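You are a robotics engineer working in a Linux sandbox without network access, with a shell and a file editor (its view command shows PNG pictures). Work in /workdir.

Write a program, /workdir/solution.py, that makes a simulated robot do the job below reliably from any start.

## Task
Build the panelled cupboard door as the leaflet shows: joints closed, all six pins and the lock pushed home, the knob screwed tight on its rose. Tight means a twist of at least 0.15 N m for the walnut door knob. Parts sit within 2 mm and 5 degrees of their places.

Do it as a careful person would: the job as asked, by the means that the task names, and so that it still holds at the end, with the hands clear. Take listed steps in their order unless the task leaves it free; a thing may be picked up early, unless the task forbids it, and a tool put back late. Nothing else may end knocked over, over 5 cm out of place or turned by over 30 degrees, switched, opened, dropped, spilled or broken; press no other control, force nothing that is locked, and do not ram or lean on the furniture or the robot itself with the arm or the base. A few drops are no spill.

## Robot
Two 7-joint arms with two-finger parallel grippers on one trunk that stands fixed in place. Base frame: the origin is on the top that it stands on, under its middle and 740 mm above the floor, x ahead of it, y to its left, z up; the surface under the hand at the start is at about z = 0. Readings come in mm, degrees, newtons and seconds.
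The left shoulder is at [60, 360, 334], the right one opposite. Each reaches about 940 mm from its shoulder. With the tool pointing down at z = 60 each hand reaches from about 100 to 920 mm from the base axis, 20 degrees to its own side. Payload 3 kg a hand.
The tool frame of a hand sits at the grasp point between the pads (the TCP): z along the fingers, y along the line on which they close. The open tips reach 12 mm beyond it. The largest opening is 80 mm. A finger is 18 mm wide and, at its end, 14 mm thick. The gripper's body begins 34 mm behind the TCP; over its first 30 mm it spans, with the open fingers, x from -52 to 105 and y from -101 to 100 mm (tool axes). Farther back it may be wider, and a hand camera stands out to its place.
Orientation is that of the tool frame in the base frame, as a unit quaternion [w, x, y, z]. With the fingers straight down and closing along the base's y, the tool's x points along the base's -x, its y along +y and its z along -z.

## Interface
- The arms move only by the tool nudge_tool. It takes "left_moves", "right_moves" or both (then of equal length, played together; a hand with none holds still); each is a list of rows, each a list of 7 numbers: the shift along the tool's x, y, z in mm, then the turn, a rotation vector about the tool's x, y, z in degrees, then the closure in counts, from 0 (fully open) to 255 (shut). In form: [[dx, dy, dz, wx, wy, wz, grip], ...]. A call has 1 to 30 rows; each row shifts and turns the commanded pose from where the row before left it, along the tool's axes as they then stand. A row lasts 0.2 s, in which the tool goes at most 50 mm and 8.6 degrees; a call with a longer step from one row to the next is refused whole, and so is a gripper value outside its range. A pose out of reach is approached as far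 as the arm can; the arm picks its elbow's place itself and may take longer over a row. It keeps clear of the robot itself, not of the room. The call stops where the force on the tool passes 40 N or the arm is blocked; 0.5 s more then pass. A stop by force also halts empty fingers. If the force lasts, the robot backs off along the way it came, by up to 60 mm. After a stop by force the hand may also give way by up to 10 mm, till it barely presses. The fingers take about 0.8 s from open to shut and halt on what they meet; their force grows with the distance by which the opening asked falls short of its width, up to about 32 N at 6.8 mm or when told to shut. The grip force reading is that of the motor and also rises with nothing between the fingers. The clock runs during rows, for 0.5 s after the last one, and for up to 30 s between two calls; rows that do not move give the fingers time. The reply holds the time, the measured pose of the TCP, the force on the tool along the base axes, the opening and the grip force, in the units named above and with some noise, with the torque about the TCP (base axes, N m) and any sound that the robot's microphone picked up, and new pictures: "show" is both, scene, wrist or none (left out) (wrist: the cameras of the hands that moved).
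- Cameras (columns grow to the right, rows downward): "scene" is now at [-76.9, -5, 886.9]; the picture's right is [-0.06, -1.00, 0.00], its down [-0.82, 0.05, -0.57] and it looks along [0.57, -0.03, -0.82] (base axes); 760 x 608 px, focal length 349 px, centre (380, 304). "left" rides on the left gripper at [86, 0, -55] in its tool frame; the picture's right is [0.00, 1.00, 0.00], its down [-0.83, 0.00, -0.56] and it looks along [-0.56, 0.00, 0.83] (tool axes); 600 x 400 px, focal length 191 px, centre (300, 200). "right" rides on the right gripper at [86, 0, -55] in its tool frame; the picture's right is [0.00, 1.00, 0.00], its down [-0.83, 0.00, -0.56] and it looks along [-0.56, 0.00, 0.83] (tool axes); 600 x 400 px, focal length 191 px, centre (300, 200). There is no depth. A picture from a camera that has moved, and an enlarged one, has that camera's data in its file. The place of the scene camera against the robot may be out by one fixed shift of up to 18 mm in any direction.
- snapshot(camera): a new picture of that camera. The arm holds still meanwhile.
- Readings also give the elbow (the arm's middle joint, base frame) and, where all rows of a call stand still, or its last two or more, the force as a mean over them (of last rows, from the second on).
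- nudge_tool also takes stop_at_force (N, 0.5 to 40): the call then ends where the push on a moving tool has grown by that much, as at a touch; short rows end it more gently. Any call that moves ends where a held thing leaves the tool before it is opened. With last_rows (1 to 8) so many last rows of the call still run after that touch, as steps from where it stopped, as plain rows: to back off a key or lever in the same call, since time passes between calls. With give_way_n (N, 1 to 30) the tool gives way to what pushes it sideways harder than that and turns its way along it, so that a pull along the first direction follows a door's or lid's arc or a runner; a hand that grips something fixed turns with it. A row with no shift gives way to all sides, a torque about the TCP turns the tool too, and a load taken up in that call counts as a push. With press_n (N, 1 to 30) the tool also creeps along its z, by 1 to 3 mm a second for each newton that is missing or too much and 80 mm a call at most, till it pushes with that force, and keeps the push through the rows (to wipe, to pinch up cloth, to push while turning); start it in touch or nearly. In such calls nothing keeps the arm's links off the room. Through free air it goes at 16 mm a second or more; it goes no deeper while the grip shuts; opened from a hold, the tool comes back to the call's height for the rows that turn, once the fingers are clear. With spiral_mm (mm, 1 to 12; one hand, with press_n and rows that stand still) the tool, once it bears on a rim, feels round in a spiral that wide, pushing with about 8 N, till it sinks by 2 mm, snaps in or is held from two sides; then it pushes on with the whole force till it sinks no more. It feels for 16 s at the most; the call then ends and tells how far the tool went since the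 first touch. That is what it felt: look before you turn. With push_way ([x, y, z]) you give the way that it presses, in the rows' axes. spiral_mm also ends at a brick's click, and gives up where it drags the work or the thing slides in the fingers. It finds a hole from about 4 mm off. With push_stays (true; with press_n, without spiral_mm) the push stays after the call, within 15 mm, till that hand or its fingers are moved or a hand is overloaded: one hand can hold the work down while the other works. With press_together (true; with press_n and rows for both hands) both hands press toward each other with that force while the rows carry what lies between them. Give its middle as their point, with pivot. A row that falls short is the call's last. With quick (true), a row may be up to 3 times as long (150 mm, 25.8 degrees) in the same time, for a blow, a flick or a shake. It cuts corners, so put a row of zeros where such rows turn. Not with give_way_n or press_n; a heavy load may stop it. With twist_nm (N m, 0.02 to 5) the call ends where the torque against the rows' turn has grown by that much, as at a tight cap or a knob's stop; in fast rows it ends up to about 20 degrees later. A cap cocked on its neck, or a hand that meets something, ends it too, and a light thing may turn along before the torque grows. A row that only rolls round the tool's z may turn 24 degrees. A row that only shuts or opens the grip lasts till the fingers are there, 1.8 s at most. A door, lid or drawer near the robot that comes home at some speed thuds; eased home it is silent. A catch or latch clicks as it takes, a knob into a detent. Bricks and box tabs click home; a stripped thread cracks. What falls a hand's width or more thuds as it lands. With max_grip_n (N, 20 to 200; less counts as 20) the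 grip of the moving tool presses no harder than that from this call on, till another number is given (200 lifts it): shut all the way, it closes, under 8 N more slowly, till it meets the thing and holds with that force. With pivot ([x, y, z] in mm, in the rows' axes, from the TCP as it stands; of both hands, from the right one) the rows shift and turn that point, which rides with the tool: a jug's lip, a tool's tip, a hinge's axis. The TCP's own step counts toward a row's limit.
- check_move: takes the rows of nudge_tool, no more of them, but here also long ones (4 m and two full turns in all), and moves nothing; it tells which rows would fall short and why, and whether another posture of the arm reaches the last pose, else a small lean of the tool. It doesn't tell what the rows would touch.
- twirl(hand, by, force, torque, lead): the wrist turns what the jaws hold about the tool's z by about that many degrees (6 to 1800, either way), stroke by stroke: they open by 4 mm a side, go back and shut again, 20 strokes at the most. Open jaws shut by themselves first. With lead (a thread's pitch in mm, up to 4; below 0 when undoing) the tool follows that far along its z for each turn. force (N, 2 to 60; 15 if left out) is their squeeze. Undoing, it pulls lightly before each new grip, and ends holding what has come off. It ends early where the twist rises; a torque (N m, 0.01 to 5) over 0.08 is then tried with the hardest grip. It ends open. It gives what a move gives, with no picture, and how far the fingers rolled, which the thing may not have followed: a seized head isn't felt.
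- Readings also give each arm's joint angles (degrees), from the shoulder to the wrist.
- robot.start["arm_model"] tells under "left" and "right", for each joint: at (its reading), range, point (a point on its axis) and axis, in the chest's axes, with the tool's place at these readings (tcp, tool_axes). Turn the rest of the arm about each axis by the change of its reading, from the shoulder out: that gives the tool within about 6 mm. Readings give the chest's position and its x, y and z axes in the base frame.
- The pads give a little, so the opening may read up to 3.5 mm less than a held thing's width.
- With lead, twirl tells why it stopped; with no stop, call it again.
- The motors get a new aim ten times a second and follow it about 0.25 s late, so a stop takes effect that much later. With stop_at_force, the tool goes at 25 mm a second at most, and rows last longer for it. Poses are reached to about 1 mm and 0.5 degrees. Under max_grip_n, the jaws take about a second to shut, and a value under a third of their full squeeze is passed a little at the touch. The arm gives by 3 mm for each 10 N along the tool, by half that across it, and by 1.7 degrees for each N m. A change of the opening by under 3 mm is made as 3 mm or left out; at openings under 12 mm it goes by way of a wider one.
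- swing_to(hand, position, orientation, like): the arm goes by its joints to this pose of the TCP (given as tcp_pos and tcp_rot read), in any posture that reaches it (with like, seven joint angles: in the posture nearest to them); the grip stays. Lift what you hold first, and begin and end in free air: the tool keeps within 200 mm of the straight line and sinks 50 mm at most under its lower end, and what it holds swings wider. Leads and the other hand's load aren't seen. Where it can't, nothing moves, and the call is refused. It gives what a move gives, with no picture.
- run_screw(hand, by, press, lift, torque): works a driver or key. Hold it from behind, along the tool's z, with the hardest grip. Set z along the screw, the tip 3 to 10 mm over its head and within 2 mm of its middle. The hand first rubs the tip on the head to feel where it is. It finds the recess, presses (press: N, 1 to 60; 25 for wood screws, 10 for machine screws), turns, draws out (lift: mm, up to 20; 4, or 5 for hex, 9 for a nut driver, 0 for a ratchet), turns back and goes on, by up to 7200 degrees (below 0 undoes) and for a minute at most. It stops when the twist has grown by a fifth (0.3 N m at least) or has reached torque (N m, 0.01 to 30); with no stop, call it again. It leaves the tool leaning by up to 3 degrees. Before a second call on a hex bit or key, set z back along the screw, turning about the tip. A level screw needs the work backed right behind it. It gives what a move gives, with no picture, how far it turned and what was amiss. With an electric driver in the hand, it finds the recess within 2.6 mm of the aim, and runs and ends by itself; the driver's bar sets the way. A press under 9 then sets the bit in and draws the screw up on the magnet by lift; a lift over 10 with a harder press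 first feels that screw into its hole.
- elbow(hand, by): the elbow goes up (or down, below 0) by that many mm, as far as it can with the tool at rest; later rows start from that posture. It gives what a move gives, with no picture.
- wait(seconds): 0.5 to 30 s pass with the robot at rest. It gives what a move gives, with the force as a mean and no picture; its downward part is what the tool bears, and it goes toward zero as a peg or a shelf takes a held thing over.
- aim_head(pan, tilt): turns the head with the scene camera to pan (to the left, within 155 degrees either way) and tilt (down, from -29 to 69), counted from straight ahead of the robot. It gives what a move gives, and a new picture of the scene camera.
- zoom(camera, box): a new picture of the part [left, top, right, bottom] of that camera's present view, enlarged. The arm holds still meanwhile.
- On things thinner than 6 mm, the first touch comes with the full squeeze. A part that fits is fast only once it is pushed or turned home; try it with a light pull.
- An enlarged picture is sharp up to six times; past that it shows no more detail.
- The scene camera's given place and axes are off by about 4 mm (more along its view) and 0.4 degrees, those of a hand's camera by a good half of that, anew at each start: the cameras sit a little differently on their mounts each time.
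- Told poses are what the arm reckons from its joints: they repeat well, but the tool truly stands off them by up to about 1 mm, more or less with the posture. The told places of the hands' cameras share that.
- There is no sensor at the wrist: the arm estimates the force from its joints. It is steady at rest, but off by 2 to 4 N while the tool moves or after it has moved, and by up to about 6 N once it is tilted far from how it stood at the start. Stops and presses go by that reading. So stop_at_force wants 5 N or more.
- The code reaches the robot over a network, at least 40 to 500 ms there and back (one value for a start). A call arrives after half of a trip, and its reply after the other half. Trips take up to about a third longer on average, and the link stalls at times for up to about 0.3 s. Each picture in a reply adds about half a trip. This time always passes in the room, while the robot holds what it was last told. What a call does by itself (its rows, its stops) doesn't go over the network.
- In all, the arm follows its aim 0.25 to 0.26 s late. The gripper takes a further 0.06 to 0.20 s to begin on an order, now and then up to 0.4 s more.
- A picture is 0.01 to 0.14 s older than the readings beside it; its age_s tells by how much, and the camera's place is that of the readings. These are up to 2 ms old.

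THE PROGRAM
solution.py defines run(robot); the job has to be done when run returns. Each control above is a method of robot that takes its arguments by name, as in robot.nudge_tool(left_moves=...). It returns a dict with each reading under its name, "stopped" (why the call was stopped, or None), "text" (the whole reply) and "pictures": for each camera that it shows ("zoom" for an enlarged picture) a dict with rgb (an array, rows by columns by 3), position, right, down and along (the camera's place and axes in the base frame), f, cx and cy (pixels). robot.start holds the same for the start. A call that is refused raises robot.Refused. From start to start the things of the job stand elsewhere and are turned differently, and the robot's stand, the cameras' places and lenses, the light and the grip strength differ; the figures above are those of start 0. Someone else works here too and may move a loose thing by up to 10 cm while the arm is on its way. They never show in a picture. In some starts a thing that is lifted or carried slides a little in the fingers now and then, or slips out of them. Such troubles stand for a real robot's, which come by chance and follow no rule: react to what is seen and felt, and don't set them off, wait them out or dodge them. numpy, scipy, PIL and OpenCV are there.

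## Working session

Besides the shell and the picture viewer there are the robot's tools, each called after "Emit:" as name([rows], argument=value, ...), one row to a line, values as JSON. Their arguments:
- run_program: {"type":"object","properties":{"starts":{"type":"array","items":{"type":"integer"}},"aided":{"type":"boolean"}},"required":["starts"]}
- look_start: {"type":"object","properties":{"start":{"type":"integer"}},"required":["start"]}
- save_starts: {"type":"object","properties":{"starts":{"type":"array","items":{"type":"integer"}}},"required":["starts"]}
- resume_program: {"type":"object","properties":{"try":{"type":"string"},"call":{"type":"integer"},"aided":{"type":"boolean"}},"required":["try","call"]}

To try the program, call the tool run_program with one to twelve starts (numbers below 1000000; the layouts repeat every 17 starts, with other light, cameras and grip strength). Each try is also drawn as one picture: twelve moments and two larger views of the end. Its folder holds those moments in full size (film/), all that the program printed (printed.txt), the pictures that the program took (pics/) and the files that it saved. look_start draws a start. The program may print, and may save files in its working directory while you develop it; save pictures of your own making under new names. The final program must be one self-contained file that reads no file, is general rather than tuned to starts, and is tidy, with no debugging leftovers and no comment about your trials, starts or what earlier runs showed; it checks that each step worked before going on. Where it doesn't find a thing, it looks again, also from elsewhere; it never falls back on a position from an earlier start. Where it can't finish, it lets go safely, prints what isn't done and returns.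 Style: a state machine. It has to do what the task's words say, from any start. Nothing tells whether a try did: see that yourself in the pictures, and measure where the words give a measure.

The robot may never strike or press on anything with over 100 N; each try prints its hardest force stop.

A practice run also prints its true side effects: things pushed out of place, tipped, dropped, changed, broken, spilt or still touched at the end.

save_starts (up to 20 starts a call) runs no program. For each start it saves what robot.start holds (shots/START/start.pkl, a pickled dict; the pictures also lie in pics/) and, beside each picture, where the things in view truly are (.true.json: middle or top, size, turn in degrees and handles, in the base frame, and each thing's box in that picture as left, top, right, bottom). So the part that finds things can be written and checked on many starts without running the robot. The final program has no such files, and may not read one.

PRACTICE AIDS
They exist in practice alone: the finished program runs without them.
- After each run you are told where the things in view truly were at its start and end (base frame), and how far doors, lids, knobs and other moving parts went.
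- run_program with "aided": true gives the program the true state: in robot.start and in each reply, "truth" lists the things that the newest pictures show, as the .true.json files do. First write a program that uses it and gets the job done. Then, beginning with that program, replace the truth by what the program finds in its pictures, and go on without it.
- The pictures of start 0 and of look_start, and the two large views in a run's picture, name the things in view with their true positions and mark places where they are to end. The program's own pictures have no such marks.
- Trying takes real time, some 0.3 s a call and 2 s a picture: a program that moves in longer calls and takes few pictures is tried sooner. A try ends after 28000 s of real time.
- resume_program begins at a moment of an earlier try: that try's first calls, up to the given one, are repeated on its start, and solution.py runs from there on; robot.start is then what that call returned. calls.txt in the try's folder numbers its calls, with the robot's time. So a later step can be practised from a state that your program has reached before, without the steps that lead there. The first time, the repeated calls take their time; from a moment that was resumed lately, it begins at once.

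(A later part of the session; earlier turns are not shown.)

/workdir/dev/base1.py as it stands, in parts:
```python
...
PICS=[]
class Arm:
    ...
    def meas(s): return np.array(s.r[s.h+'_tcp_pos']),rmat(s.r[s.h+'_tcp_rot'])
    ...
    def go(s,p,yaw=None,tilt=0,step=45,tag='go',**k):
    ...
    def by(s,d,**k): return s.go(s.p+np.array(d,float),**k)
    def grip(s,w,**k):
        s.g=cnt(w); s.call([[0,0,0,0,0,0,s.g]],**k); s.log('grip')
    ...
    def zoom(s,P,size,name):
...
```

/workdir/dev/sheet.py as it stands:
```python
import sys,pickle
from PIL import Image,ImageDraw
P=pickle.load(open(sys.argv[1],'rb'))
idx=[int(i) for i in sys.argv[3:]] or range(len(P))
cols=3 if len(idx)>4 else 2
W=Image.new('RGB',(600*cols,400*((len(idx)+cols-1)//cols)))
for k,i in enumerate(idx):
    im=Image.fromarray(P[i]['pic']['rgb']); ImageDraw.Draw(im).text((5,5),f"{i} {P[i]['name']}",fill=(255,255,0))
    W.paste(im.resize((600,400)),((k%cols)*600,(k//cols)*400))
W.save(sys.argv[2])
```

Emit:
run_program(starts=[0], aided=true)

```text
start 0: the program ran to its end; ended at 507 s after 277 calls; force stops 2, the hardest at 40 N; side effects: none; picture: runs/008_start0/film.png
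truly, at the start (base frame, mm): top door rail middle [480.0, -217.0, 19.0], turned -87.0 degrees; narrow door rail middle [480.0, -140.0, 19.0], turned 88.0 degrees; wide door rail middle [425.0, -343.0, 19.0], turned -169.0 degrees; raised walnut panel middle [423.0, 252.0, 19.0], turned -67.0 degrees; raised walnut panel middle [509.0, 362.0, 19.0], turned 82.0 degrees; closing stile middle [662.0, -324.0, 25.0], turned 62.0 degrees; red joint pin middle [562.0, 225.0, 29.0], turned 90.0 degrees; red joint pin middle [562.0, 267.0, 29.0], turned 90.0 degrees; red joint pin middle [562.0, 309.0, 29.0], turned 90.0 degrees; red joint pin middle [604.0, 225.0, 29.0], turned 90.0 degrees; red joint pin middle [604.0, 267.0, 29.0], turned 90.0 degrees; red joint pin middle [604.0, 309.0, 29.0], turned 90.0 degrees; brass lock barrel middle [729.0, 204.0, 14.0], turned -127.0 degrees; brass knob rose middle [672.0, 245.0, 21.0], turned 90.0 degrees; walnut door knob middle [669.0, 426.0, 24.0], turned 119.0 degrees; cupboard door kit board middle [550.0, 45.0, 12.0], turned 90.0 degrees
truly, at the end (base frame, mm): top door rail middle [505.0, -44.0, 19.0], turned 89.0 degrees; narrow door rail middle [502.0, 41.0, 19.0], turned 91.0 degrees; wide door rail middle [502.0, 130.0, 19.0], turned 91.0 degrees; raised walnut panel middle [504.0, 1.0, 19.0], turned -89.0 degrees; raised walnut panel middle [503.0, 81.0, 19.0], turned 91.0 degrees; closing stile middle [601.0, 50.0, 25.0], turned 92.0 degrees; red joint pin middle [442.0, -40.0, 40.0], turned 78.0 degrees; red joint pin middle [445.0, 40.0, 29.0], turned 102.0 degrees; red joint pin middle [445.0, 129.0, 29.0], turned 102.0 degrees; red joint pin middle [566.0, -40.0, 27.0], turned 86.0 degrees; red joint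 pin middle [558.0, 43.0, 26.0], turned 88.0 degrees; red joint pin middle [558.0, 132.0, 26.0], turned 90.0 degrees; brass lock barrel middle [567.0, 85.0, 23.0], turned -126.0 degrees; brass knob rose middle [569.0, -4.0, 11.0], turned 83.0 degrees; walnut door knob middle [570.0, -3.0, 28.0], turned -139.0 degrees; hanging stile middle [439.0, 45.0, 19.0], turned 90.0 degrees
] w 0.0 4.1 fingers rolled: 0.0 | strokes: 0 | stopped: the jaws are shut, and hold nothing
9.0, 255.9, 530.9]
right_tcp_pos: [561.5, -248.8, 251.5]
right_tcp_rot: [0.001, 0.708, -0.706, 0.004]
right_ft_force: [0.3, 0.9, -0.6]
right_mean force: [0.35, 0.85, -0.66]
right_ft_torque: [-0.13, 0.16, 0.01]
right_gripper_width: 79.6
right_gripper_force: 0.0
right_joint angles: [14.6, 0.0, -2.0, 131.4, -0.6, 48.4, -77.2]
right_elbow: [140.0, -342.0, 650.0]
chest position: [0.2, 0.1, 334.0]
chest axes: [[1.0, 0.0, 0.0], [0.0, 1.0, 0.0], [0.0, 0.0, 1.0]]
head pan, tilt: [-3.5, 54.9]
stops so far: 2, the hardest at 40 N
fingers rolled: 0.0
strokes: 0
stopped: the jaws are shut, and hold nothing
twirl        l [567.2, -3.0, 54.9] cmd [567.2  -3.   54.9] F [0.3, -1.0, 2.3] T [0.07, 0.05, -0.06] w 0.0 4.2 fingers rolled: 0.0 | strokes: 0 | stopped: the jaws are shut, and hold nothing
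9.0, 255.9, 530.9]
right_tcp_pos: [561.5, -248.8, 251.5]
right_tcp_rot: [0.001, 0.708, -0.706, 0.004]
right_ft_force: [0.3, 0.8, -0.6]
right_mean force: [0.34, 0.81, -0.63]
right_ft_torque: [-0.15, 0.14, 0.01]
right_gripper_width: 79.6
right_gripper_force: 0.1
right_joint angles: [14.6, 0.0, -2.0, 131.4, -0.6, 48.4, -77.2]
right_elbow: [140.0, -342.0, 650.0]
chest position: [0.2, 0.1, 334.0]
chest axes: [[1.0, 0.0, 0.0], [0.0, 1.0, 0.0], [0.0, 0.0, 1.0]]
head pan, tilt: [-3.5, 54.9]
stops so far: 2, the hardest at 40 N
fingers rolled: 0.0
strokes: 0
stopped: the jaws are shut, and hold nothing
twirl        l [567.3, -3.0, 54.9] cmd [567.2  -3.   54.9] F [0.0, -1.2, 2.4] T [0.09, 0.01, -0.05] w 0.0 4.0 fingers rolled: 0.0 | strokes: 0 | stopped: the jaws are shut, and hold nothing
99.0, 255.9, 530.9]
right_tcp_pos: [561.5, -248.8, 251.5]
right_tcp_rot: [0.001, 0.708, -0.706, 0.004]
right_ft_force: [0.4, 0.9, -0.6]
right_mean force: [0.34, 0.81, -0.62]
right_ft_torque: [-0.15, 0.15, 0.0]
right_gripper_width: 79.6
right_gripper_force: 0.1
right_joint angles: [14.6, 0.0, -2.0, 131.4, -0.6, 48.4, -77.2]
right_elbow: [140.0, -342.0, 650.0]
chest position: [0.2, 0.1, 334.0]
chest axes: [[1.0, 0.0, 0.0], [0.0, 1.0, 0.0], [0.0, 0.0, 1.0]]
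head pan, tilt: [-3.5, 54.9]
stops so far: 2, the hardest at 40 N
fingers rolled: 0.0
strokes: 0
stopped: the jaws are shut, and hold nothing
go           l [568.0, -3.1, 134.9] cmd [567.3  -3.  134.9] F [0.7, -0.5, 0.1] T [-0.02, 0.2, 0.09] w 44.9 0.0 
go           l [500.5, 329.6, 251.3] cmd [500. 330. 250.] F [-1.4, -0.4, 1.3] T [-0.01, -0.11, 0.02] w 44.9 0.0
```

```bash
cd /workdir; d=$(ls -d runs/* | tail -1); grep -v '^go  \|^still' $d/printed.txt | sed 's/the commanded pose now lies.*//; s/the force on the tool changed by as much as was asked/TOUCH/' | cut -c1-420 | sed -n '18,200p'; python3 -c "
import pickle;print([(i,p['name']) for i,p in enumerate(pickle.load(open('$d/pics.pkl','rb')))])"
```

```text
grip         l [523.5, 359.9, 25.2] cmd [523.9 359.9  25. ] F [-0.2, 0.6, 1.5] T [-0.1, -0.08, -0.01] w 57.9 31.8 
down         l [610.1, 79.6, 25.3] cmd [610.5  80.   25.3] F [-0.2, -1.0, 2.3] T [0.18, 0.04, -0.04] w 57.9 31.7 stopped in row 6 (left hand): TOUCH; 
slide        l [586.1, 79.8, 25.4] cmd [586.5  80.   25.3] F [-0.2, 0.2, 1.9] T [0.03, -0.01, 0.09] w 57.9 32.2 
grip         l [586.2, 79.7, 25.4] cmd [586.5  80.   25.3] F [-0.1, 0.2, 1.6] T [0.02, -0.04, 0.09] w 70.0 0.0 
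push         l [556.9, 79.9, 25.2] cmd [556.9  80.   25. ] F [0.9, -1.4, 1.9] T [0.11, 0.04, 0.05] w 0.0 24.8 stopped in row 28 (left hand): TOUCH; 
grip         r [672.5, -308.5, 24.8] cmd [ 670. -309.   24.] F [1.3, 0.3, 1.1] T [0.07, 0.14, -0.02] w 37.6 32.2 
grip         r [672.4, -308.7, 25.0] cmd [ 670. -309.   24.] F [0.7, 0.7, 0.2] T [-0.09, 0.36, 0.08] w 37.6 31.6 
down         r [593.3, 61.9, 31.4] cmd [593.   62.   31.4] F [0.2, 1.4, 1.5] T [-0.12, 0.16, -0.26] w 37.6 31.6 stopped in row 3 (right hand): TOUCH; 
slide        r [588.3, 60.8, 32.0] cmd [588.3  62.   31.4] F [0.9, 0.2, -0.4] T [-0.1, 0.19, -0.21] w 37.6 32.0 stopped in row 8 (right hand): TOUCH; 
grip         r [588.6, 61.9, 30.9] cmd [588.3  62.   31.4] F [0.8, -0.2, 0.8] T [-0.05, 0.17, -0.2] w 42.7 0.1 
push         r [616.6, 44.6, 26.3] cmd [616.6  45.   26. ] F [1.9, 0.6, -0.6] T [-0.21, 0.2, -0.03] w 79.6 0.0 stopped in row 4 (right hand): TOUCH; 
push         r [616.4, 44.6, 26.6] cmd [615.6  45.   26. ] F [4.1, 0.7, -0.1] T [-0.19, 0.26, -0.04] w 79.6 0.0 
truth {'name': 'closing stile', 'centre': [589.0, 52.0, 33.0], 'size': [218.0, 38.0, 32.0], 'yaw': 90.0, 'tilt': 4, 'foot_top_z': [9.0, 56.0]}
grip         l [561.3, 224.9, 44.6] cmd [562. 225.  46.] F [-0.7, -0.6, 2.5] T [0.07, -0.06, 0.05] w 7.0 31.3 
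in           l [444.6, -44.2, 55.1] cmd [445.  -44.   55.1] F [0.1, -0.6, 2.5] T [0.15, -0.04, 0.07] w 7.0 32.0 stopped in row 10 (left hand): TOUCH; 
in           l [444.6, -44.3, 54.9] cmd [445.  -44.   53.6] F [-1.1, 0.4, 5.8] T [0.18, -0.03, 0.08] w 7.0 31.8 
in           l [444.6, -44.4, 54.9] cmd [445.  -44.   52.1] F [0.1, 1.0, 7.8] T [0.18, -0.07, 0.07] w 7.0 32.1 
in           l [444.5, -44.6, 54.8] cmd [445.  -44.   50.6] F [-0.3, 1.6, 10.3] T [0.21, -0.07, 0.07] w 7.0 31.7 
in           l [444.6, -44.6, 54.8] cmd [445.  -44.   49.1] F [-1.5, 1.0, 14.3] T [0.18, -0.03, 0.06] w 7.0 32.4 
in           l [445.3, -44.6, 54.3] cmd [445.  -44.   47.6] F [-1.3, 1.7, 16.5] T [0.2, 0.03, 0.04] w 7.0 32.2 
in           l [445.9, -44.5, 53.6] cmd [445.  -44.   46.1] F [-0.9, 1.9, 16.9] T [0.2, -0.03, -0.01] w 7.0 32.1 
in           l [445.5, -44.6, 51.3] cmd [445.  -44.   44.6] F [0.2, 3.2, 17.5] T [0.2, 0.03, -0.01] w 7.0 31.9 
in           l [445.6, -44.5, 51.2] cmd [445.  -44.   43.1] F [-2.0, 2.5, 19.9] T [0.16, 0.08, -0.01] w 7.0 32.0 
in           l [445.7, -44.6, 51.2] cmd [445.  -44.   41.6] F [-2.9, 3.1, 22.5] T [0.18, 0.1, -0.01] w 7.0 32.3 
in           l [445.7, -44.6, 51.1] cmd [445.  -44.   40.1] F [-1.8, 4.3, 26.5] T [0.23, 0.09, 0.0] w 7.0 32.2 
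grip         l [444.1, -43.9, 50.8] cmd [445.  -44.   51.1] F [0.4, 0.5, 2.3] T [-0.09, 0.14, 0.01] w 22.0 0.0 
grip         l [561.1, 267.6, 46.3] cmd [562. 267.  46.] F [0.4, -0.2, 2.3] T [0.03, 0.08, 0.01] w 6.8 31.7 
in           l [444.2, 39.9, 46.3] cmd [445.   40.   46.3] F [0.5, 0.9, 2.1] T [-0.03, 0.03, 0.06] w 6.8 31.9 stopped in row 15 (left hand): TOUCH; 
press        l [445.2, 39.4, 45.9] cmd [445.   40.   46.3] F [-4.6, 3.9, 25.1] T [-0.03, 0.12, 0.06] w 6.8 31.8 
press        l [445.7, 39.3, 45.8] cmd [445.   40.   46.3] F [-6.4, 5.4, 30.2] T [0.01, 0.12, 0.06] w 6.8 32.1 
grip         l [445.7, 39.4, 46.1] cmd [445.7  39.3  45.8] F [0.4, 0.6, 0.9] T [-0.1, -0.02, -0.03] w 22.0 0.0 
grip         l [560.0, 309.2, 35.3] cmd [562. 309.  46.] F [-1.9, 0.0, 2.5] T [0.06, -0.11, -0.05] w 13.9 0.1 stopped in row 1 (left hand): the force on the tool passed its limit at 40 N (the readings are from after the stop); the commanded pose is now the measured one
spiral       l [442.0, 129.4, 41.5] cmd [447. 129.  66.] F [-0.1, 0.5, 3.0] T [-0.04, 0.0, -0.07] w 7.0 31.4 the left tool went since the first touch: [-4.5, 0.5, -17.9] | stopped in row 10 (left hand): it sank and bears again, or is held from two sides; the commanded pose is now the measured one
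grip         l [442.0, 129.4, 41.5] cmd [442.  129.4  41.5] F [-0.1, 0.8, 1.7] T [-0.05, 0.01, -0.12] w 22.0 0.0 
grip         l [604.0, 224.9, 45.5] cmd [604. 225.  46.] F [-1.6, -0.6, 1.4] T [0.06, -0.21, 0.08] w 7.0 32.1 
spiral       l [553.2, -39.8, 53.2] cmd [557.  -41.5  66. ] F [-2.3, -3.4, 11.9] T [0.04, 0.02, 0.0] w 7.3 31.6 the left tool went since the first touch: [-4.5, 1.9, -2.8]
grip         l [553.3, -39.5, 53.3] cmd [553.2 -39.8  53.2] F [0.1, -0.9, 2.3] T [0.09, -0.01, -0.06] w 22.2 0.1 
grip         l [603.1, 267.8, 43.3] cmd [604. 267.  46.] F [-0.8, -4.8, 2.0] T [-0.01, -0.01, 0.01] w 7.0 31.9 
in           l [557.5, 42.5, 54.1] cmd [557.   40.   54.1] F [-1.0, -1.3, 2.5] T [0.23, -0.08, -0.02] w 7.0 32.0 stopped in row 9 (left hand): TOUCH; 
press        l [562.0, 41.9, 47.8] cmd [557.   40.   54.1] F [1.5, -0.3, 24.8] T [0.16, -0.2, 0.02] w 7.0 32.2 
press        l [559.5, 42.8, 37.6] cmd [557.   40.   54.1] F [-5.2, 3.8, 27.2] T [0.06, 0.01, -0.01] w 7.0 32.1 
grip         l [559.4, 42.9, 37.9] cmd [559.5  42.8  37.6] F [-0.8, 1.1, 1.0] T [-0.09, -0.14, 0.06] w 22.0 0.1 
grip         l [602.8, 309.0, 35.5] cmd [602.7 309.   35.5] F [0.6, -1.7, -0.2] T [0.29, 0.05, -0.01] w 7.3 31.8 
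spiral       l [556.0, 130.8, 35.1] cmd [557. 129.  66.] F [0.3, -1.2, 6.1] T [0.13, 0.09, 0.04] w 7.3 31.7 the left tool went since the first touch: [-1.7, 2.5, -10.7] | stopped in row 10 (left hand): it sank and bears again, or is held from two sides; the commanded pose is now the measured one
grip         l [556.0, 130.9, 35.2] cmd [556.  130.8  35.1] F [1.3, -0.5, 3.2] T [0.08, 0.09, 0.07] w 22.2 0.1 
grip         l [671.8, 244.5, 28.4] cmd [672. 245.  29.] F [-0.1, -1.6, 1.7] T [0.17, 0.1, 0.0] w 27.1 32.1 
on           l [565.8, -2.0, 38.6] cmd [566.  -2.  39.] F [0.5, 0.7, 1.5] T [0.0, 0.02, 0.0] w 27.1 31.5 
grip         l [565.9, -2.0, 38.7] cmd [566.  -2.  39.] F [0.6, 0.6, 1.8] T [0.02, 0.04, 0.0] w 38.1 0.1 
grip         l [729.6, 203.9, 27.4] cmd [729. 204.  28.] F [-0.2, 0.3, 1.3] T [-0.06, -0.06, 0.04] w 19.8 31.7 
in           l [566.9, 84.8, 38.0] cmd [566.  85.  39.] F [-1.5, -0.7, 1.0] T [0.14, -0.08, -0.01] w 19.8 32.0 
in           l [567.0, 84.8, 38.0] cmd [566.   85.   37.5] F [-1.5, -0.8, 3.5] T [0.15, -0.1, -0.03] w 19.8 32.4 
in           l [567.1, 84.7, 37.9] cmd [566.  85.  36.] F [-3.6, 0.1, 8.2] T [0.18, -0.12, 0.01] w 19.8 31.8 
in           l [567.2, 84.7, 37.8] cmd [566.   85.   34.5] F [-1.6, -1.6, 9.4] T [0.14, -0.13, 0.01] w 19.8 32.7 
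in           l [567.4, 84.6, 37.5] cmd [566.  85.  33.] F [-3.8, 0.8, 13.3] T [0.17, -0.2, 0.0] w 19.8 32.5 
in           l [567.6, 84.4, 37.2] cmd [566.   85.   31.5] F [-4.6, -0.3, 16.2] T [0.18, -0.17, 0.02] w 19.8 32.0 
in           l [567.8, 84.4, 37.2] cmd [566.  85.  30.] F [-5.6, 0.1, 18.5] T [0.18, -0.18, 0.03] w 19.8 32.1 
in           l [567.9, 84.4, 37.2] cmd [566.   85.   28.5] F [-6.7, 0.8, 21.0] T [0.18, -0.18, 0.03] w 19.8 32.3 
in           l [568.2, 84.2, 37.1] cmd [566.  85.  27.] F [-8.3, 1.4, 25.1] T [0.22, -0.12, 0.03] w 19.8 32.4 
grip         l [566.3, 85.1, 36.3] cmd [566.   85.   37.1] F [-0.9, -1.0, 1.0] T [0.16, -0.03, 0.02] w 31.7 0.2 
grip         l [669.0, 426.0, 33.8] cmd [669. 426.  35.] F [-0.7, -0.5, 1.0] T [0.07, -0.06, 0.06] w 26.8 32.3 
on           l [566.6, -2.0, 57.9] cmd [566.  -2.  58.] F [-1.3, 0.2, 2.9] T [-0.04, -0.04, 0.06] w 26.6 31.6 
twirl        l [567.2, -3.0, 54.9] cmd [566.  -2.  58.] F [-0.2, -0.7, 2.2] T [0.03, 0.01, -0.07] w 0.0 4.4 fingers rolled: 260.0 | strokes: 2 | stopped: the grip shut on nothing
lbow: [299.0, 255.9, 530.9]
right_tcp_pos: [561.5, -248.8, 251.5]
right_tcp_rot: [0.001, 0.708, -0.706, 0.004]
right_ft_force: [0.4, 0.8, -0.6]
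right_mean force: [0.31, 0.84, -0.66]
right_ft_torque: [-0.14, 0.15, 0.01]
right_gripper_width: 79.6
right_gripper_force: 0.1
right_joint angles: [14.6, 0.0, -2.0, 131.4, -0.6, 48.4, -77.2]
right_elbow: [140.0, -342.0, 650.0]
chest position: [0.2, 0.1, 334.0]
chest axes: [[1.0, 0.0, 0.0], [0.0, 1.0, 0.0], [0.0, 0.0, 1.0]]
head pan, tilt: [-3.5, 54.9]
stops so far: 2, the hardest at 40 N
fingers rolled: 260.0
strokes: 2
stopped: the grip shut on nothing
twirl        l [567.2, -3.0, 54.9] cmd [567.2  -3.   54.9] F [0.0, -0.9, 2.3] T [0.05, 0.03, -0.06] w 0.0 4.1 fingers rolled: 0.0 | strokes: 0 | stopped: the jaws are shut, and hold nothing
9.0, 255.9, 530.9]
right_tcp_pos: [561.5, -248.8, 251.5]
right_tcp_rot: [0.001, 0.708, -0.706, 0.004]
right_ft_force: [0.3, 0.9, -0.6]
right_mean force: [0.35, 0.85, -0.66]
right_ft_torque: [-0.13, 0.16, 0.01]
right_gripper_width: 79.6
right_gripper_force: 0.0
right_joint angles: [14.6, 0.0, -2.0, 131.4, -0.6, 48.4, -77.2]
right_elbow: [140.0, -342.0, 650.0]
chest position: [0.2, 0.1, 334.0]
chest axes: [[1.0, 0.0, 0.0], [0.0, 1.0, 0.0], [0.0, 0.0, 1.0]]
head pan, tilt: [-3.5, 54.9]
stops so far: 2, the hardest at 40 N
fingers rolled: 0.0
strokes: 0
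stopped: the jaws are shut, and hold nothing
twirl        l [567.2, -3.0, 54.9] cmd [567.2  -3.   54.9] F [0.3, -1.0, 2.3] T [0.07, 0.05, -0.06] w 0.0 4.2 fingers rolled: 0.0 | strokes: 0 | stopped: the jaws are shut, and hold nothing
9.0, 255.9, 530.9]
right_tcp_pos: [561.5, -248.8, 251.5]
right_tcp_rot: [0.001, 0.708, -0.706, 0.004]
right_ft_force: [0.3, 0.8, -0.6]
right_mean force: [0.34, 0.81, -0.63]
right_ft_torque: [-0.15, 0.14, 0.01]
right_gripper_width: 79.6
right_gripper_force: 0.1
right_joint angles: [14.6, 0.0, -2.0, 131.4, -0.6, 48.4, -77.2]
right_elbow: [140.0, -342.0, 650.0]
chest position: [0.2, 0.1, 334.0]
chest axes: [[1.0, 0.0, 0.0], [0.0, 1.0, 0.0], [0.0, 0.0, 1.0]]
head pan, tilt: [-3.5, 54.9]
stops so far: 2, the hardest at 40 N
fingers rolled: 0.0
strokes: 0
stopped: the jaws are shut, and hold nothing
twirl        l [567.3, -3.0, 54.9] cmd [567.2  -3.   54.9] F [0.0, -1.2, 2.4] T [0.09, 0.01, -0.05] w 0.0 4.0 fingers rolled: 0.0 | strokes: 0 | stopped: the jaws are shut, and hold nothing
99.0, 255.9, 530.9]
right_tcp_pos: [561.5, -248.8, 251.5]
right_tcp_rot: [0.001, 0.708, -0.706, 0.004]
right_ft_force: [0.4, 0.9, -0.6]
right_mean force: [0.34, 0.81, -0.62]
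right_ft_torque: [-0.15, 0.15, 0.0]
right_gripper_width: 79.6
right_gripper_force: 0.1
right_joint angles: [14.6, 0.0, -2.0, 131.4, -0.6, 48.4, -77.2]
right_elbow: [140.0, -342.0, 650.0]
chest position: [0.2, 0.1, 334.0]
chest axes: [[1.0, 0.0, 0.0], [0.0, 1.0, 0.0], [0.0, 0.0, 1.0]]
head pan, tilt: [-3.5, 54.9]
stops so far: 2, the hardest at 40 N
fingers rolled: 0.0
strokes: 0
stopped: the jaws are shut, and hold nothing
[(0, 'stile held'), (1, 'stile before'), (2, 'stile pre push'), (3, 'closed'), (4, 'pin held'), (5, 'pin above'), (6, 'pin in'), (7, 'pin held'), (8, 'pin above'), (9, 'pin in'), (10, 'pin above'), (11, 'pin in'), (12, 'pin above'), (13, 'pin in'), (14, 'pin in'), (15, 'pin in'), (16, 'rose held'), (17, 'rose above'), (18, 'rose on'), (19, 'lock held'), (20, 'lock above'), (21, 'lock in'), (22, 'knob held'), (23, 'knob above'), (24, 'knob turned'), (25, 'knob turned'), (26, 'knob turned'), (27, 'knob turned'), (28, 'done')]
```

```bash
cd /workdir; d=runs/008_start0; sed 's/the commanded pose now lies.*//; s/the force on the tool changed by as much as was asked/TOUCH/; s/ T \[[^]]*\]//' $d/printed.txt | cut -c1-200 | grep -n '' > tmp/log.txt; grep -n -A3 '^[0-9]*:grip.* 3[12]\.[0-9] $' tmp/log.txt | grep -v '^--' | awk '{print}' | sed 's/^[0-9]*[-:]//' | grep -v 'w [0-9.]* 3[12]\.[0-9] $' | head -50; echo; sed -n '/^[0-9]*:truth/,$p' tmp/log.txt | sed -n '45,75p'
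```

```text
88:go           r [672.1, -308.8, 69.7] cmd [ 670. -309.   69.] F [1.3, 0.5, -2.2] w 33.0 0.0 
89:still        r [672.3, -308.6, 69.7] cmd [ 670. -309.   69.] F [1.0, 0.6, -2.2] w 0.0 25.0 stopped in row 1 (right hand): the held thing left the tool; the commanded pose is now the measured one
90:go           r [672.1, -308.8, 101.0] cmd [ 670. -309.  100.] F [0.9, 1.1, -0.1] w 51.7 0.1 

155:still        l [560.7, 309.1, 75.4] cmd [562. 309.  86.] F [0.4, -1.8, 0.8] w 7.0 31.6 
156:go           l [445.9, 128.8, 76.7] cmd [447. 129.  86.] F [0.2, 0.0, 2.4] w 7.0 32.0 
157:go           l [446.3, 128.9, 59.3] cmd [447. 129.  66.] F [-2.2, 1.0, 9.2] w 7.0 31.9 
158:spiral       l [442.0, 129.4, 41.5] cmd [447. 129.  66.] F [-0.1, 0.5, 3.0] w 7.0 31.4 the left tool went since the first touch: [-4.5, 0.5, -17.9] | stopped in row 10 (left hand): it sank and bears a
159:grip         l [442.0, 129.4, 41.5] cmd [442.  129.4  41.5] F [-0.1, 0.8, 1.7] w 22.0 0.0 
160:go           l [442.6, 129.8, 66.1] cmd [442.  129.4  66.5] F [0.9, 0.5, 0.9] w 22.0 0.1 
161:go           l [441.8, 129.8, 99.5] cmd [442.  129.4 100. ] F [-0.1, 0.3, 0.7] w 22.0 0.0 
162:go           l [604.1, 225.4, 99.2] cmd [604. 225. 100.] F [-0.5, 0.1, 1.4] w 22.0 0.0 
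163:go           l [604.5, 224.8, 65.9] cmd [604. 225.  66.] F [0.1, 0.0, 0.4] w 22.0 0.0 
164:go           l [604.1, 224.8, 45.4] cmd [604. 225.  46.] F [-1.8, -0.5, 1.2] w 22.0 0.1 
165:grip         l [604.0, 224.9, 45.5] cmd [604. 225.  46.] F [-1.6, -0.6, 1.4] w 7.0 32.1 
166:go           l [604.0, 224.9, 85.2] cmd [604. 225.  86.] F [-1.2, -0.2, 1.3] w 7.0 31.7 
167:still        l [604.2, 224.8, 85.2] cmd [604. 225.  86.] F [-1.4, 0.1, 1.6] w 7.0 31.9 
168:go           l [556.9, -40.5, 85.3] cmd [557.  -41.5  86. ] F [-1.5, -0.3, 0.2] w 7.0 31.9 
169:go           l [557.1, -41.8, 65.6] cmd [557.  -41.5  66. ] F [-0.5, 0.4, 1.2] w 7.0 31.6 
170:spiral       l [553.2, -39.8, 53.2] cmd [557.  -41.5  66. ] F [-2.3, -3.4, 11.9] w 7.3 31.6 the left tool went since the first touch: [-4.5, 1.9, -2.8]
171:grip         l [553.3, -39.5, 53.3] cmd [553.2 -39.8  53.2] F [0.1, -0.9, 2.3] w 22.2 0.1 
172:go           l [553.3, -36.6, 73.8] cmd [553.2 -39.8  78.2] F [0.9, -0.8, 1.7] w 22.2 0.0 
173:go           l [553.2, -37.6, 95.7] cmd [553.2 -39.8 100. ] F [-0.4, -0.1, 0.0] w 22.2 0.1 
174:go           l [603.6, 268.7, 97.2] cmd [604. 267. 100.] F [-0.8, 1.4, 1.5] w 22.2 0.0 
175:go           l [603.4, 269.6, 62.5] cmd [604. 267.  66.] F [-1.3, -0.8, 0.6] w 22.2 0.0 
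176:go           l [603.1, 269.8, 43.0] cmd [604. 267.  46.] F [-0.5, 0.4, 1.8] w 22.2 0.0 
177:grip         l [603.1, 267.8, 43.3] cmd [604. 267.  46.] F [-0.8, -4.8, 2.0] w 7.0 31.9 
178:go           l [603.2, 270.2, 82.6] cmd [604. 267.  86.] F [-0.2, 0.7, 0.9] w 7.0 31.9 
179:still        l [603.4, 270.1, 82.6] cmd [604. 267.  86.] F [-0.2, 0.5, 1.0] w 7.0 32.0 
180:go           l [556.9, 42.8, 81.5] cmd [557.  40.  86.] F [0.2, 0.3, 2.7] w 7.0 31.9 
181:go           l [557.3, 42.7, 61.6] cmd [557.  40.  66.] F [-0.3, -0.6, 1.3] w 7.0 31.3 
182:in           l [557.5, 42.5, 54.1] cmd [557.   40.   54.1] F [-1.0, -1.3, 2.5] w 7.0 32.0 stopped in row 9 (left hand): TOUCH; 
183:press        l [562.0, 41.9, 47.8] cmd [557.   40.   54.1] F [1.5, -0.3, 24.8] w 7.0 32.2 
184:press        l [559.5, 42.8, 37.6] cmd [557.   40.   54.1] F [-5.2, 3.8, 27.2] w 7.0 32.1 
185:grip         l [559.4, 42.9, 37.9] cmd [559.5  42.8  37.6] F [-0.8, 1.1, 1.0] w 22.0 0.1 
```

```bash
cd /workdir; d=runs/008_start0; python3 dev/sheet.py $d/pics.pkl tmp/a.png 0 1 3 4 5 6 8 9 10 16 19 22
```

```text
(no output)
```

View /workdir/tmp/a.png

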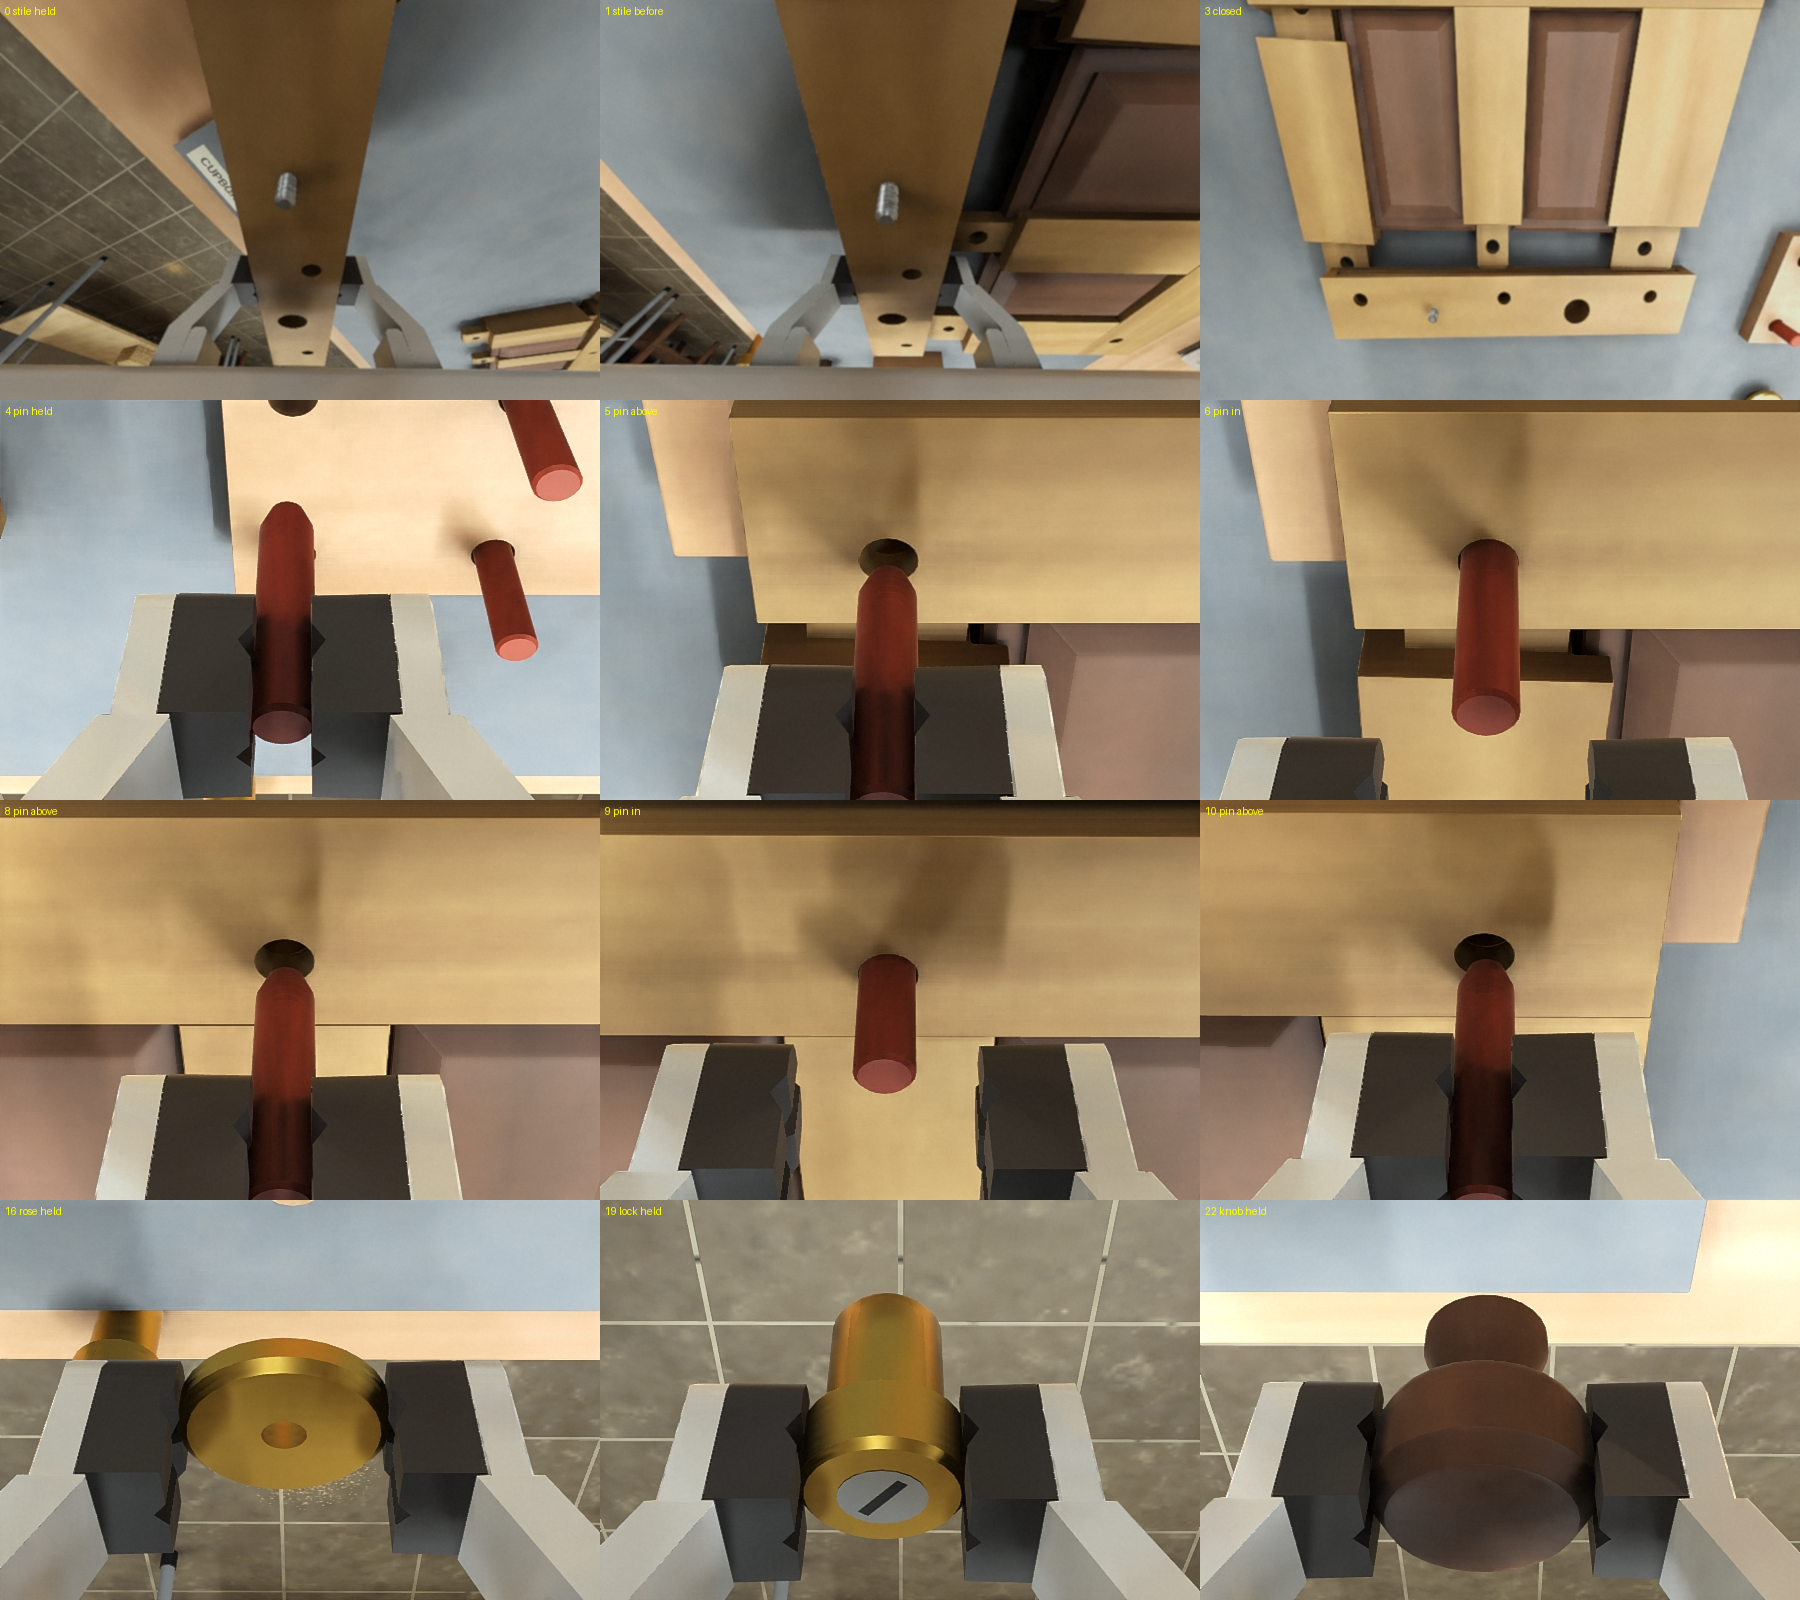

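```bash
cd /workdir; sed -n '1,44p' tmp/log.txt | grep -v ':go .* w [0-9.]* 0\.[0-9] $' | cut -c1-150; echo; sed -n '143,155p' tmp/log.txt | cut -c1-170;  sed -n '186,192p' tmp/log.txt | cut -c1-170
```

```text
5:grip         r [479.9, -139.6, 24.0] cmd [ 480. -140.   24.] F [0.0, 0.2, 1.2] w 31.2 32.2 
6:go           r [479.6, -140.5, 69.2] cmd [ 480. -140.   69.] F [1.1, 0.3, -0.8] w 31.2 32.4 
7:still        r [479.8, -140.4, 69.3] cmd [ 480. -140.   69.] F [0.8, 0.2, -1.3] w 31.2 31.8 
8:go           r [500.3, -99.9, 69.1] cmd [ 500. -100.   69.] F [-0.6, -0.3, -0.2] w 31.2 31.8 
9:go           r [532.9, 40.4, 69.3] cmd [533.  40.  69.] F [0.5, -0.5, -2.0] w 31.2 31.9 
10:go           r [533.2, 40.1, 28.0] cmd [533.  40.  28.] F [0.2, 0.0, 0.1] w 31.2 31.7 
11:down         r [533.3, 40.3, 24.0] cmd [533.  40.  24.] F [-0.3, 0.1, 0.6] w 31.2 32.3 stopped in row 6 (right hand): TOUCH; 
12:slide        r [500.8, 39.9, 24.0] cmd [500.8  40.   24. ] F [1.4, 0.2, -0.3] w 31.2 32.1 stopped in row 19 (right hand): TOUCH; 
13:grip         r [500.7, 39.9, 23.9] cmd [500.8  40.   24. ] F [0.7, 0.1, -0.1] w 42.2 0.0 
19:grip         r [479.7, -217.1, 24.1] cmd [ 480. -217.   24.] F [0.4, -0.6, 0.6] w 39.6 31.9 
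20:go           r [479.2, -216.8, 68.7] cmd [ 480. -217.   69.] F [0.8, 0.6, -2.0] w 39.6 31.8 
21:still        r [479.8, -216.8, 69.0] cmd [ 480. -217.   69.] F [0.4, 0.4, -1.9] w 39.6 31.4 
22:go           r [500.4, -99.9, 69.1] cmd [ 500. -100.   69.] F [0.9, -0.8, -1.9] w 39.6 32.1 
23:go           r [533.4, -44.1, 69.0] cmd [533. -44.  69.] F [-0.7, -1.3, -0.8] w 39.2 30.7 
24:go           r [532.9, -43.3, 29.1] cmd [533. -44.  28.] F [-0.2, 0.4, 4.7] w 39.2 30.6 
25:down         r [533.1, -43.5, 29.1] cmd [533.  -44.   29.1] F [0.3, 0.2, 1.5] w 39.2 30.3 stopped in row 3 (right hand): TOUCH; 
26:slide        r [524.5, -43.8, 29.3] cmd [524.5 -44.   29.1] F [1.9, -0.1, -0.3] w 39.2 30.4 stopped in row 7 (right hand): TOUCH; 
27:grip         r [524.5, -43.8, 29.3] cmd [524.5 -44.   29.1] F [1.3, 0.0, 0.2] w 50.2 0.1 
33:grip         r [425.7, -343.2, 24.0] cmd [ 425. -343.   24.] F [0.5, 1.4, 0.8] w 49.5 32.0 
34:go           r [425.1, -343.4, 68.8] cmd [ 425. -343.   69.] F [1.5, 0.1, -2.3] w 49.5 31.9 
35:still        r [425.7, -343.2, 69.0] cmd [ 425. -343.   69.] F [1.0, 0.2, -2.2] w 49.5 31.6 
36:go           r [499.9, -100.0, 68.8] cmd [ 500. -100.   69.] F [-0.4, -1.0, -1.0] w 49.5 31.8 
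37:go           r [532.0, 129.9, 69.0] cmd [533. 129.  69.] F [0.6, 0.1, -1.6] w 49.5 31.8 
38:go           r [532.3, 129.7, 27.3] cmd [533. 129.  28.] F [-0.2, 0.3, 0.5] w 49.5 31.8 
39:down         r [532.6, 129.3, 24.1] cmd [533.  129.   24.1] F [0.5, 0.3, 1.6] w 49.5 31.8 stopped in row 6 (right hand): TOUCH; 
40:slide        r [500.5, 129.0, 24.2] cmd [500.5 129.   24.1] F [1.5, 1.4, 0.4] w 49.5 31.6 stopped in row 18 (right hand): TOUCH; 
41:grip         r [500.5, 128.9, 24.2] cmd [500.5 129.   24.1] F [0.8, 1.0, 0.5] w 59.6 0.0 

143:go           l [444.5, 39.9, 65.8] cmd [445.  40.  66.] F [0.3, 0.9, 1.6] w 6.8 32.5 
144:in           l [444.2, 39.9, 46.3] cmd [445.   40.   46.3] F [0.5, 0.9, 2.1] w 6.8 31.9 stopped in row 15 (left hand): TOUCH; 
145:press        l [445.2, 39.4, 45.9] cmd [445.   40.   46.3] F [-4.6, 3.9, 25.1] w 6.8 31.8 
146:press        l [445.7, 39.3, 45.8] cmd [445.   40.   46.3] F [-6.4, 5.4, 30.2] w 6.8 32.1 
147:grip         l [445.7, 39.4, 46.1] cmd [445.7  39.3  45.8] F [0.4, 0.6, 0.9] w 22.0 0.0 
148:go           l [444.0, 40.2, 59.7] cmd [445.7  39.3  70.8] F [0.7, 0.6, 1.2] w 22.0 0.0 
149:go           l [444.4, 40.3, 88.0] cmd [445.7  39.3 100. ] F [0.0, 0.1, 2.5] w 22.0 0.1 
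150:go           l [560.2, 310.7, 87.9] cmd [562. 309. 100.] F [-0.2, -1.2, 1.4] w 22.0 0.1 
151:go           l [560.8, 309.5, 54.3] cmd [562. 309.  66.] F [-0.2, 0.6, 1.5] w 22.0 0.1 
152:go           l [560.3, 310.0, 35.7] cmd [562. 309.  46.] F [-3.2, 1.2, 6.0] w 21.8 0.0 
153:grip         l [560.0, 309.2, 35.3] cmd [562. 309.  46.] F [-1.9, 0.0, 2.5] w 13.9 0.1 stopped in row 1 (left hand): the force on the tool passed its limit at 40 N (t
154:go           l [560.7, 309.1, 75.3] cmd [562. 309.  86.] F [0.3, -1.6, 1.2] w 7.0 31.3 
155:still        l [560.7, 309.1, 75.4] cmd [562. 309.  86.] F [0.4, -1.8, 0.8] w 7.0 31.6 
186:go           l [557.0, 43.2, 50.6] cmd [559.5  42.8  62.6] F [-0.4, -0.2, 1.8] w 22.0 0.1 
187:go           l [556.2, 43.4, 87.7] cmd [559.5  42.8 100. ] F [0.3, -0.9, 2.1] w 22.0 0.1 
188:go           l [602.6, 307.6, 88.4] cmd [604. 309. 100.] F [-0.5, 0.0, 0.8] w 22.0 0.1 
189:go           l [602.6, 308.9, 53.8] cmd [604. 309.  66.] F [0.0, -1.2, 0.6] w 22.0 0.1 
190:go           l [602.7, 309.0, 35.5] cmd [602.7 309.   35.5] F [-0.9, -1.2, 1.8] w 22.0 0.1 stopped in row 2 (left hand): the force on the tool passed its limit at 40 
191:grip         l [602.8, 309.0, 35.5] cmd [602.7 309.   35.5] F [0.6, -1.7, -0.2] w 7.3 31.8 
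192:go           l [602.4, 308.7, 75.7] cmd [602.7 309.   75.5] F [-1.1, 1.4, 0.8] w 7.3 31.9 
```

```bash
cd /workdir; cat dev/base1.py > solution.py; cat >> solution.py <<'EOF'
def run(robot):
    R=Arm(robot,'right'); L=Arm(robot,'left')
    R.go([600,-120,150],0)
    L.go([560,300,250],-90,30); L.go([560,200,200],-90,60)
    for yaw in (0,90):
        R.go([600,-120,150],yaw); R.grip(20)
        L.zoom([600,-120,230],420,'hand %d'%yaw); PICS[-1]['other']=R.meas()
        L.zoom([600,-120,190],260,'hand %d'%yaw); PICS[-1]['other']=R.meas()
    L.go([560,300,250],-90,30); L.go([450,480,330],0)
    R.go([610,-80,150],90)
    for tilt in (0,-20,-35,-45,-55,-65,-75):
        R.go([610,-80,110],90,tilt); R.go([610,-80,66]); R.go([610,-80,15],step=2,stop_at_force=6,tag='tilt %d'%tilt); print('    ',R.r['right_joint angles']); R.by([0,0,40])
    R.go([610,-80,150],90,-30); R.go([610,100,150],90,0)
    for tilt in (15,25,35,45,55):
        R.go([610,100,110],90,tilt); R.go([610,100,85]); R.go([610,100,15],step=2.5,stop_at_force=6,tag='tilt %d'%tilt); print('    ',R.r['right_joint angles']); R.by([0,0,40])
EOF
```

```text
(no output)
```

Emit:
run_program(starts=[0], aided=true)

```text
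start 0: the program ran to its end; ended at 133 s after 64 calls; force stops 0; side effects: none; picture: runs/009_start0/film.png
truly, at the start (base frame, mm): top door rail middle [480.0, -217.0, 19.0], turned -87.0 degrees; narrow door rail middle [480.0, -140.0, 19.0], turned 88.0 degrees; wide door rail middle [425.0, -343.0, 19.0], turned -169.0 degrees; raised walnut panel middle [423.0, 252.0, 19.0], turned -67.0 degrees; raised walnut panel middle [509.0, 362.0, 19.0], turned 82.0 degrees; closing stile middle [662.0, -324.0, 25.0], turned 62.0 degrees; red joint pin middle [562.0, 225.0, 29.0], turned 90.0 degrees; red joint pin middle [562.0, 267.0, 29.0], turned 90.0 degrees; red joint pin middle [562.0, 309.0, 29.0], turned 90.0 degrees; red joint pin middle [604.0, 225.0, 29.0], turned 90.0 degrees; red joint pin middle [604.0, 267.0, 29.0], turned 90.0 degrees; red joint pin middle [604.0, 309.0, 29.0], turned 90.0 degrees; brass lock barrel middle [729.0, 204.0, 14.0], turned -127.0 degrees; brass knob rose middle [672.0, 245.0, 21.0], turned 90.0 degrees; walnut door knob middle [669.0, 426.0, 24.0], turned 119.0 degrees; cupboard door kit board middle [550.0, 45.0, 12.0], turned 90.0 degrees
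truly, at the end (base frame, mm): top door rail middle [480.0, -217.0, 19.0], turned -87.0 degrees; narrow door rail middle [480.0, -140.0, 19.0], turned 88.0 degrees; wide door rail middle [425.0, -343.0, 19.0], turned -169.0 degrees; raised walnut panel middle [423.0, 252.0, 19.0], turned -67.0 degrees; raised walnut panel middle [509.0, 362.0, 19.0], turned 82.0 degrees; closing stile middle [662.0, -324.0, 25.0], turned 62.0 degrees; red joint pin middle [562.0, 225.0, 29.0], turned 90.0 degrees; red joint pin middle [562.0, 267.0, 29.0], turned 90.0 degrees; red joint pin middle [562.0, 309.0, 29.0], turned 90.0 degrees; red joint pin middle [604.0, 225.0, 29.0], turned 90.0 degrees; red joint pin middle [604.0, 267.0, 29.0], turned 90.0 degrees; red joint pin middle [604.0, 309.0, 29.0], turned 90.0 degrees; brass lock barrel middle [729.0, 204.0, 14.0], turned -127.0 degrees; brass knob rose middle [672.0, 245.0, 21.0], turned 90.0 degrees; walnut door knob middle [669.0, 426.0, 24.0], turned 119.0 degrees; cupboard door kit board middle [550.0, 45.0, 12.0], turned 90.0 degrees
.  85.] F [-0.8, -0.9, 0.3] T [-0.14, -0.12, -0.03] w 20.5 0.0 
tilt 25      r [609.8, 102.2, 23.6] cmd [610.  100.   23.6] F [-0.6, 0.2, 2.4] T [-0.15, -0.06, -0.04] w 20.5 0.0 stopped in row 26 (right hand): the force on the tool changed by as much as was asked; the commanded pose now lies on the row's line, as far along as the tool got
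     [13.0, 55.9, 28.0, 94.8, -2.8, 20.8, -60.3]
go           r [610.1, 102.0, 63.2] cmd [610.  100.   63.6] F [-1.1, -0.2, 0.1] T [-0.01, -0.03, -0.11] w 20.5 0.1 
go           r [609.5, 102.0, 110.4] cmd [610. 100. 110.] F [-0.3, -0.2, 0.0] T [-0.04, -0.05, -0.11] w 20.5 0.0 
go           r [610.3, 102.1, 85.2] cmd [610. 100.  85.] F [-0.9, -0.3, 0.4] T [-0.01, -0.1, -0.04] w 20.5 0.1 
tilt 35      r [609.5, 102.0, 24.1] cmd [610.  100.   24.1] F [-1.4, 0.6, 1.2] T [-0.16, -0.13, -0.17] w 20.5 0.1 stopped in row 27 (right hand): the force on the tool changed by as much as was asked; the commanded pose now lies on the row's line, as far along as the tool got
     [3.4, 60.8, 37.9, 97.6, 0.2, 14.3, -70.0]
go           r [609.0, 102.1, 64.1] cmd [610.  100.   64.1] F [0.2, -0.2, -0.4] T [0.0, 0.05, -0.11] w 20.5 0.0 
go           r [609.8, 102.6, 110.3] cmd [610. 100. 110.] F [-1.8, 0.8, 0.3] T [-0.1, -0.02, -0.23] w 20.5 0.1 
go           r [609.5, 102.9, 85.1] cmd [610. 100.  85.] F [-1.0, 0.1, 1.0] T [-0.17, -0.06, -0.16] w 20.5 0.0 
tilt 45      r [609.8, 102.6, 41.3] cmd [610.  100.   41.3] F [-0.5, -0.1, 1.2] T [-0.03, 0.07, -0.06] w 20.5 0.1 stopped in row 19 (right hand): the force on the tool changed by as much as was asked; the commanded pose now lies on the row's line, as far along as the tool got
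     [-6.5, 66.4, 48.3, 100.5, 1.0, 10.6, -78.2]
go           r [609.8, 102.4, 81.6] cmd [610.  100.   81.3] F [-1.8, -1.1, 0.9] T [-0.01, 0.01, -0.14] w 20.5 0.1 
go           r [609.5, 102.4, 109.7] cmd [610. 100. 110.] F [-2.2, 0.1, 0.0] T [-0.02, -0.04, -0.26] w 20.5 0.0 
go           r [609.2, 102.6, 84.8] cmd [610. 100.  85.] F [-1.8, 0.0, 2.3] T [-0.21, -0.1, -0.17] w 20.5 0.1 
tilt 55      r [610.0, 102.4, 58.5] cmd [610.  100.   58.5] F [-1.5, 1.6, 3.3] T [-0.29, 0.07, -0.08] w 20.5 0.0 stopped in row 14 (right hand): the force on the tool changed by as much as was asked; the commanded pose now lies on the row's line, as far along as the tool got
     [-15.3, 74.5, 57.6, 102.6, -0.1, 8.5, -85.5]
go           r [610.1, 102.3, 98.8] cmd [610.  100.   98.5] F [-1.5, -0.5, -0.3] T [0.02, -0.04, -0.14] w 20.5 0.1
```

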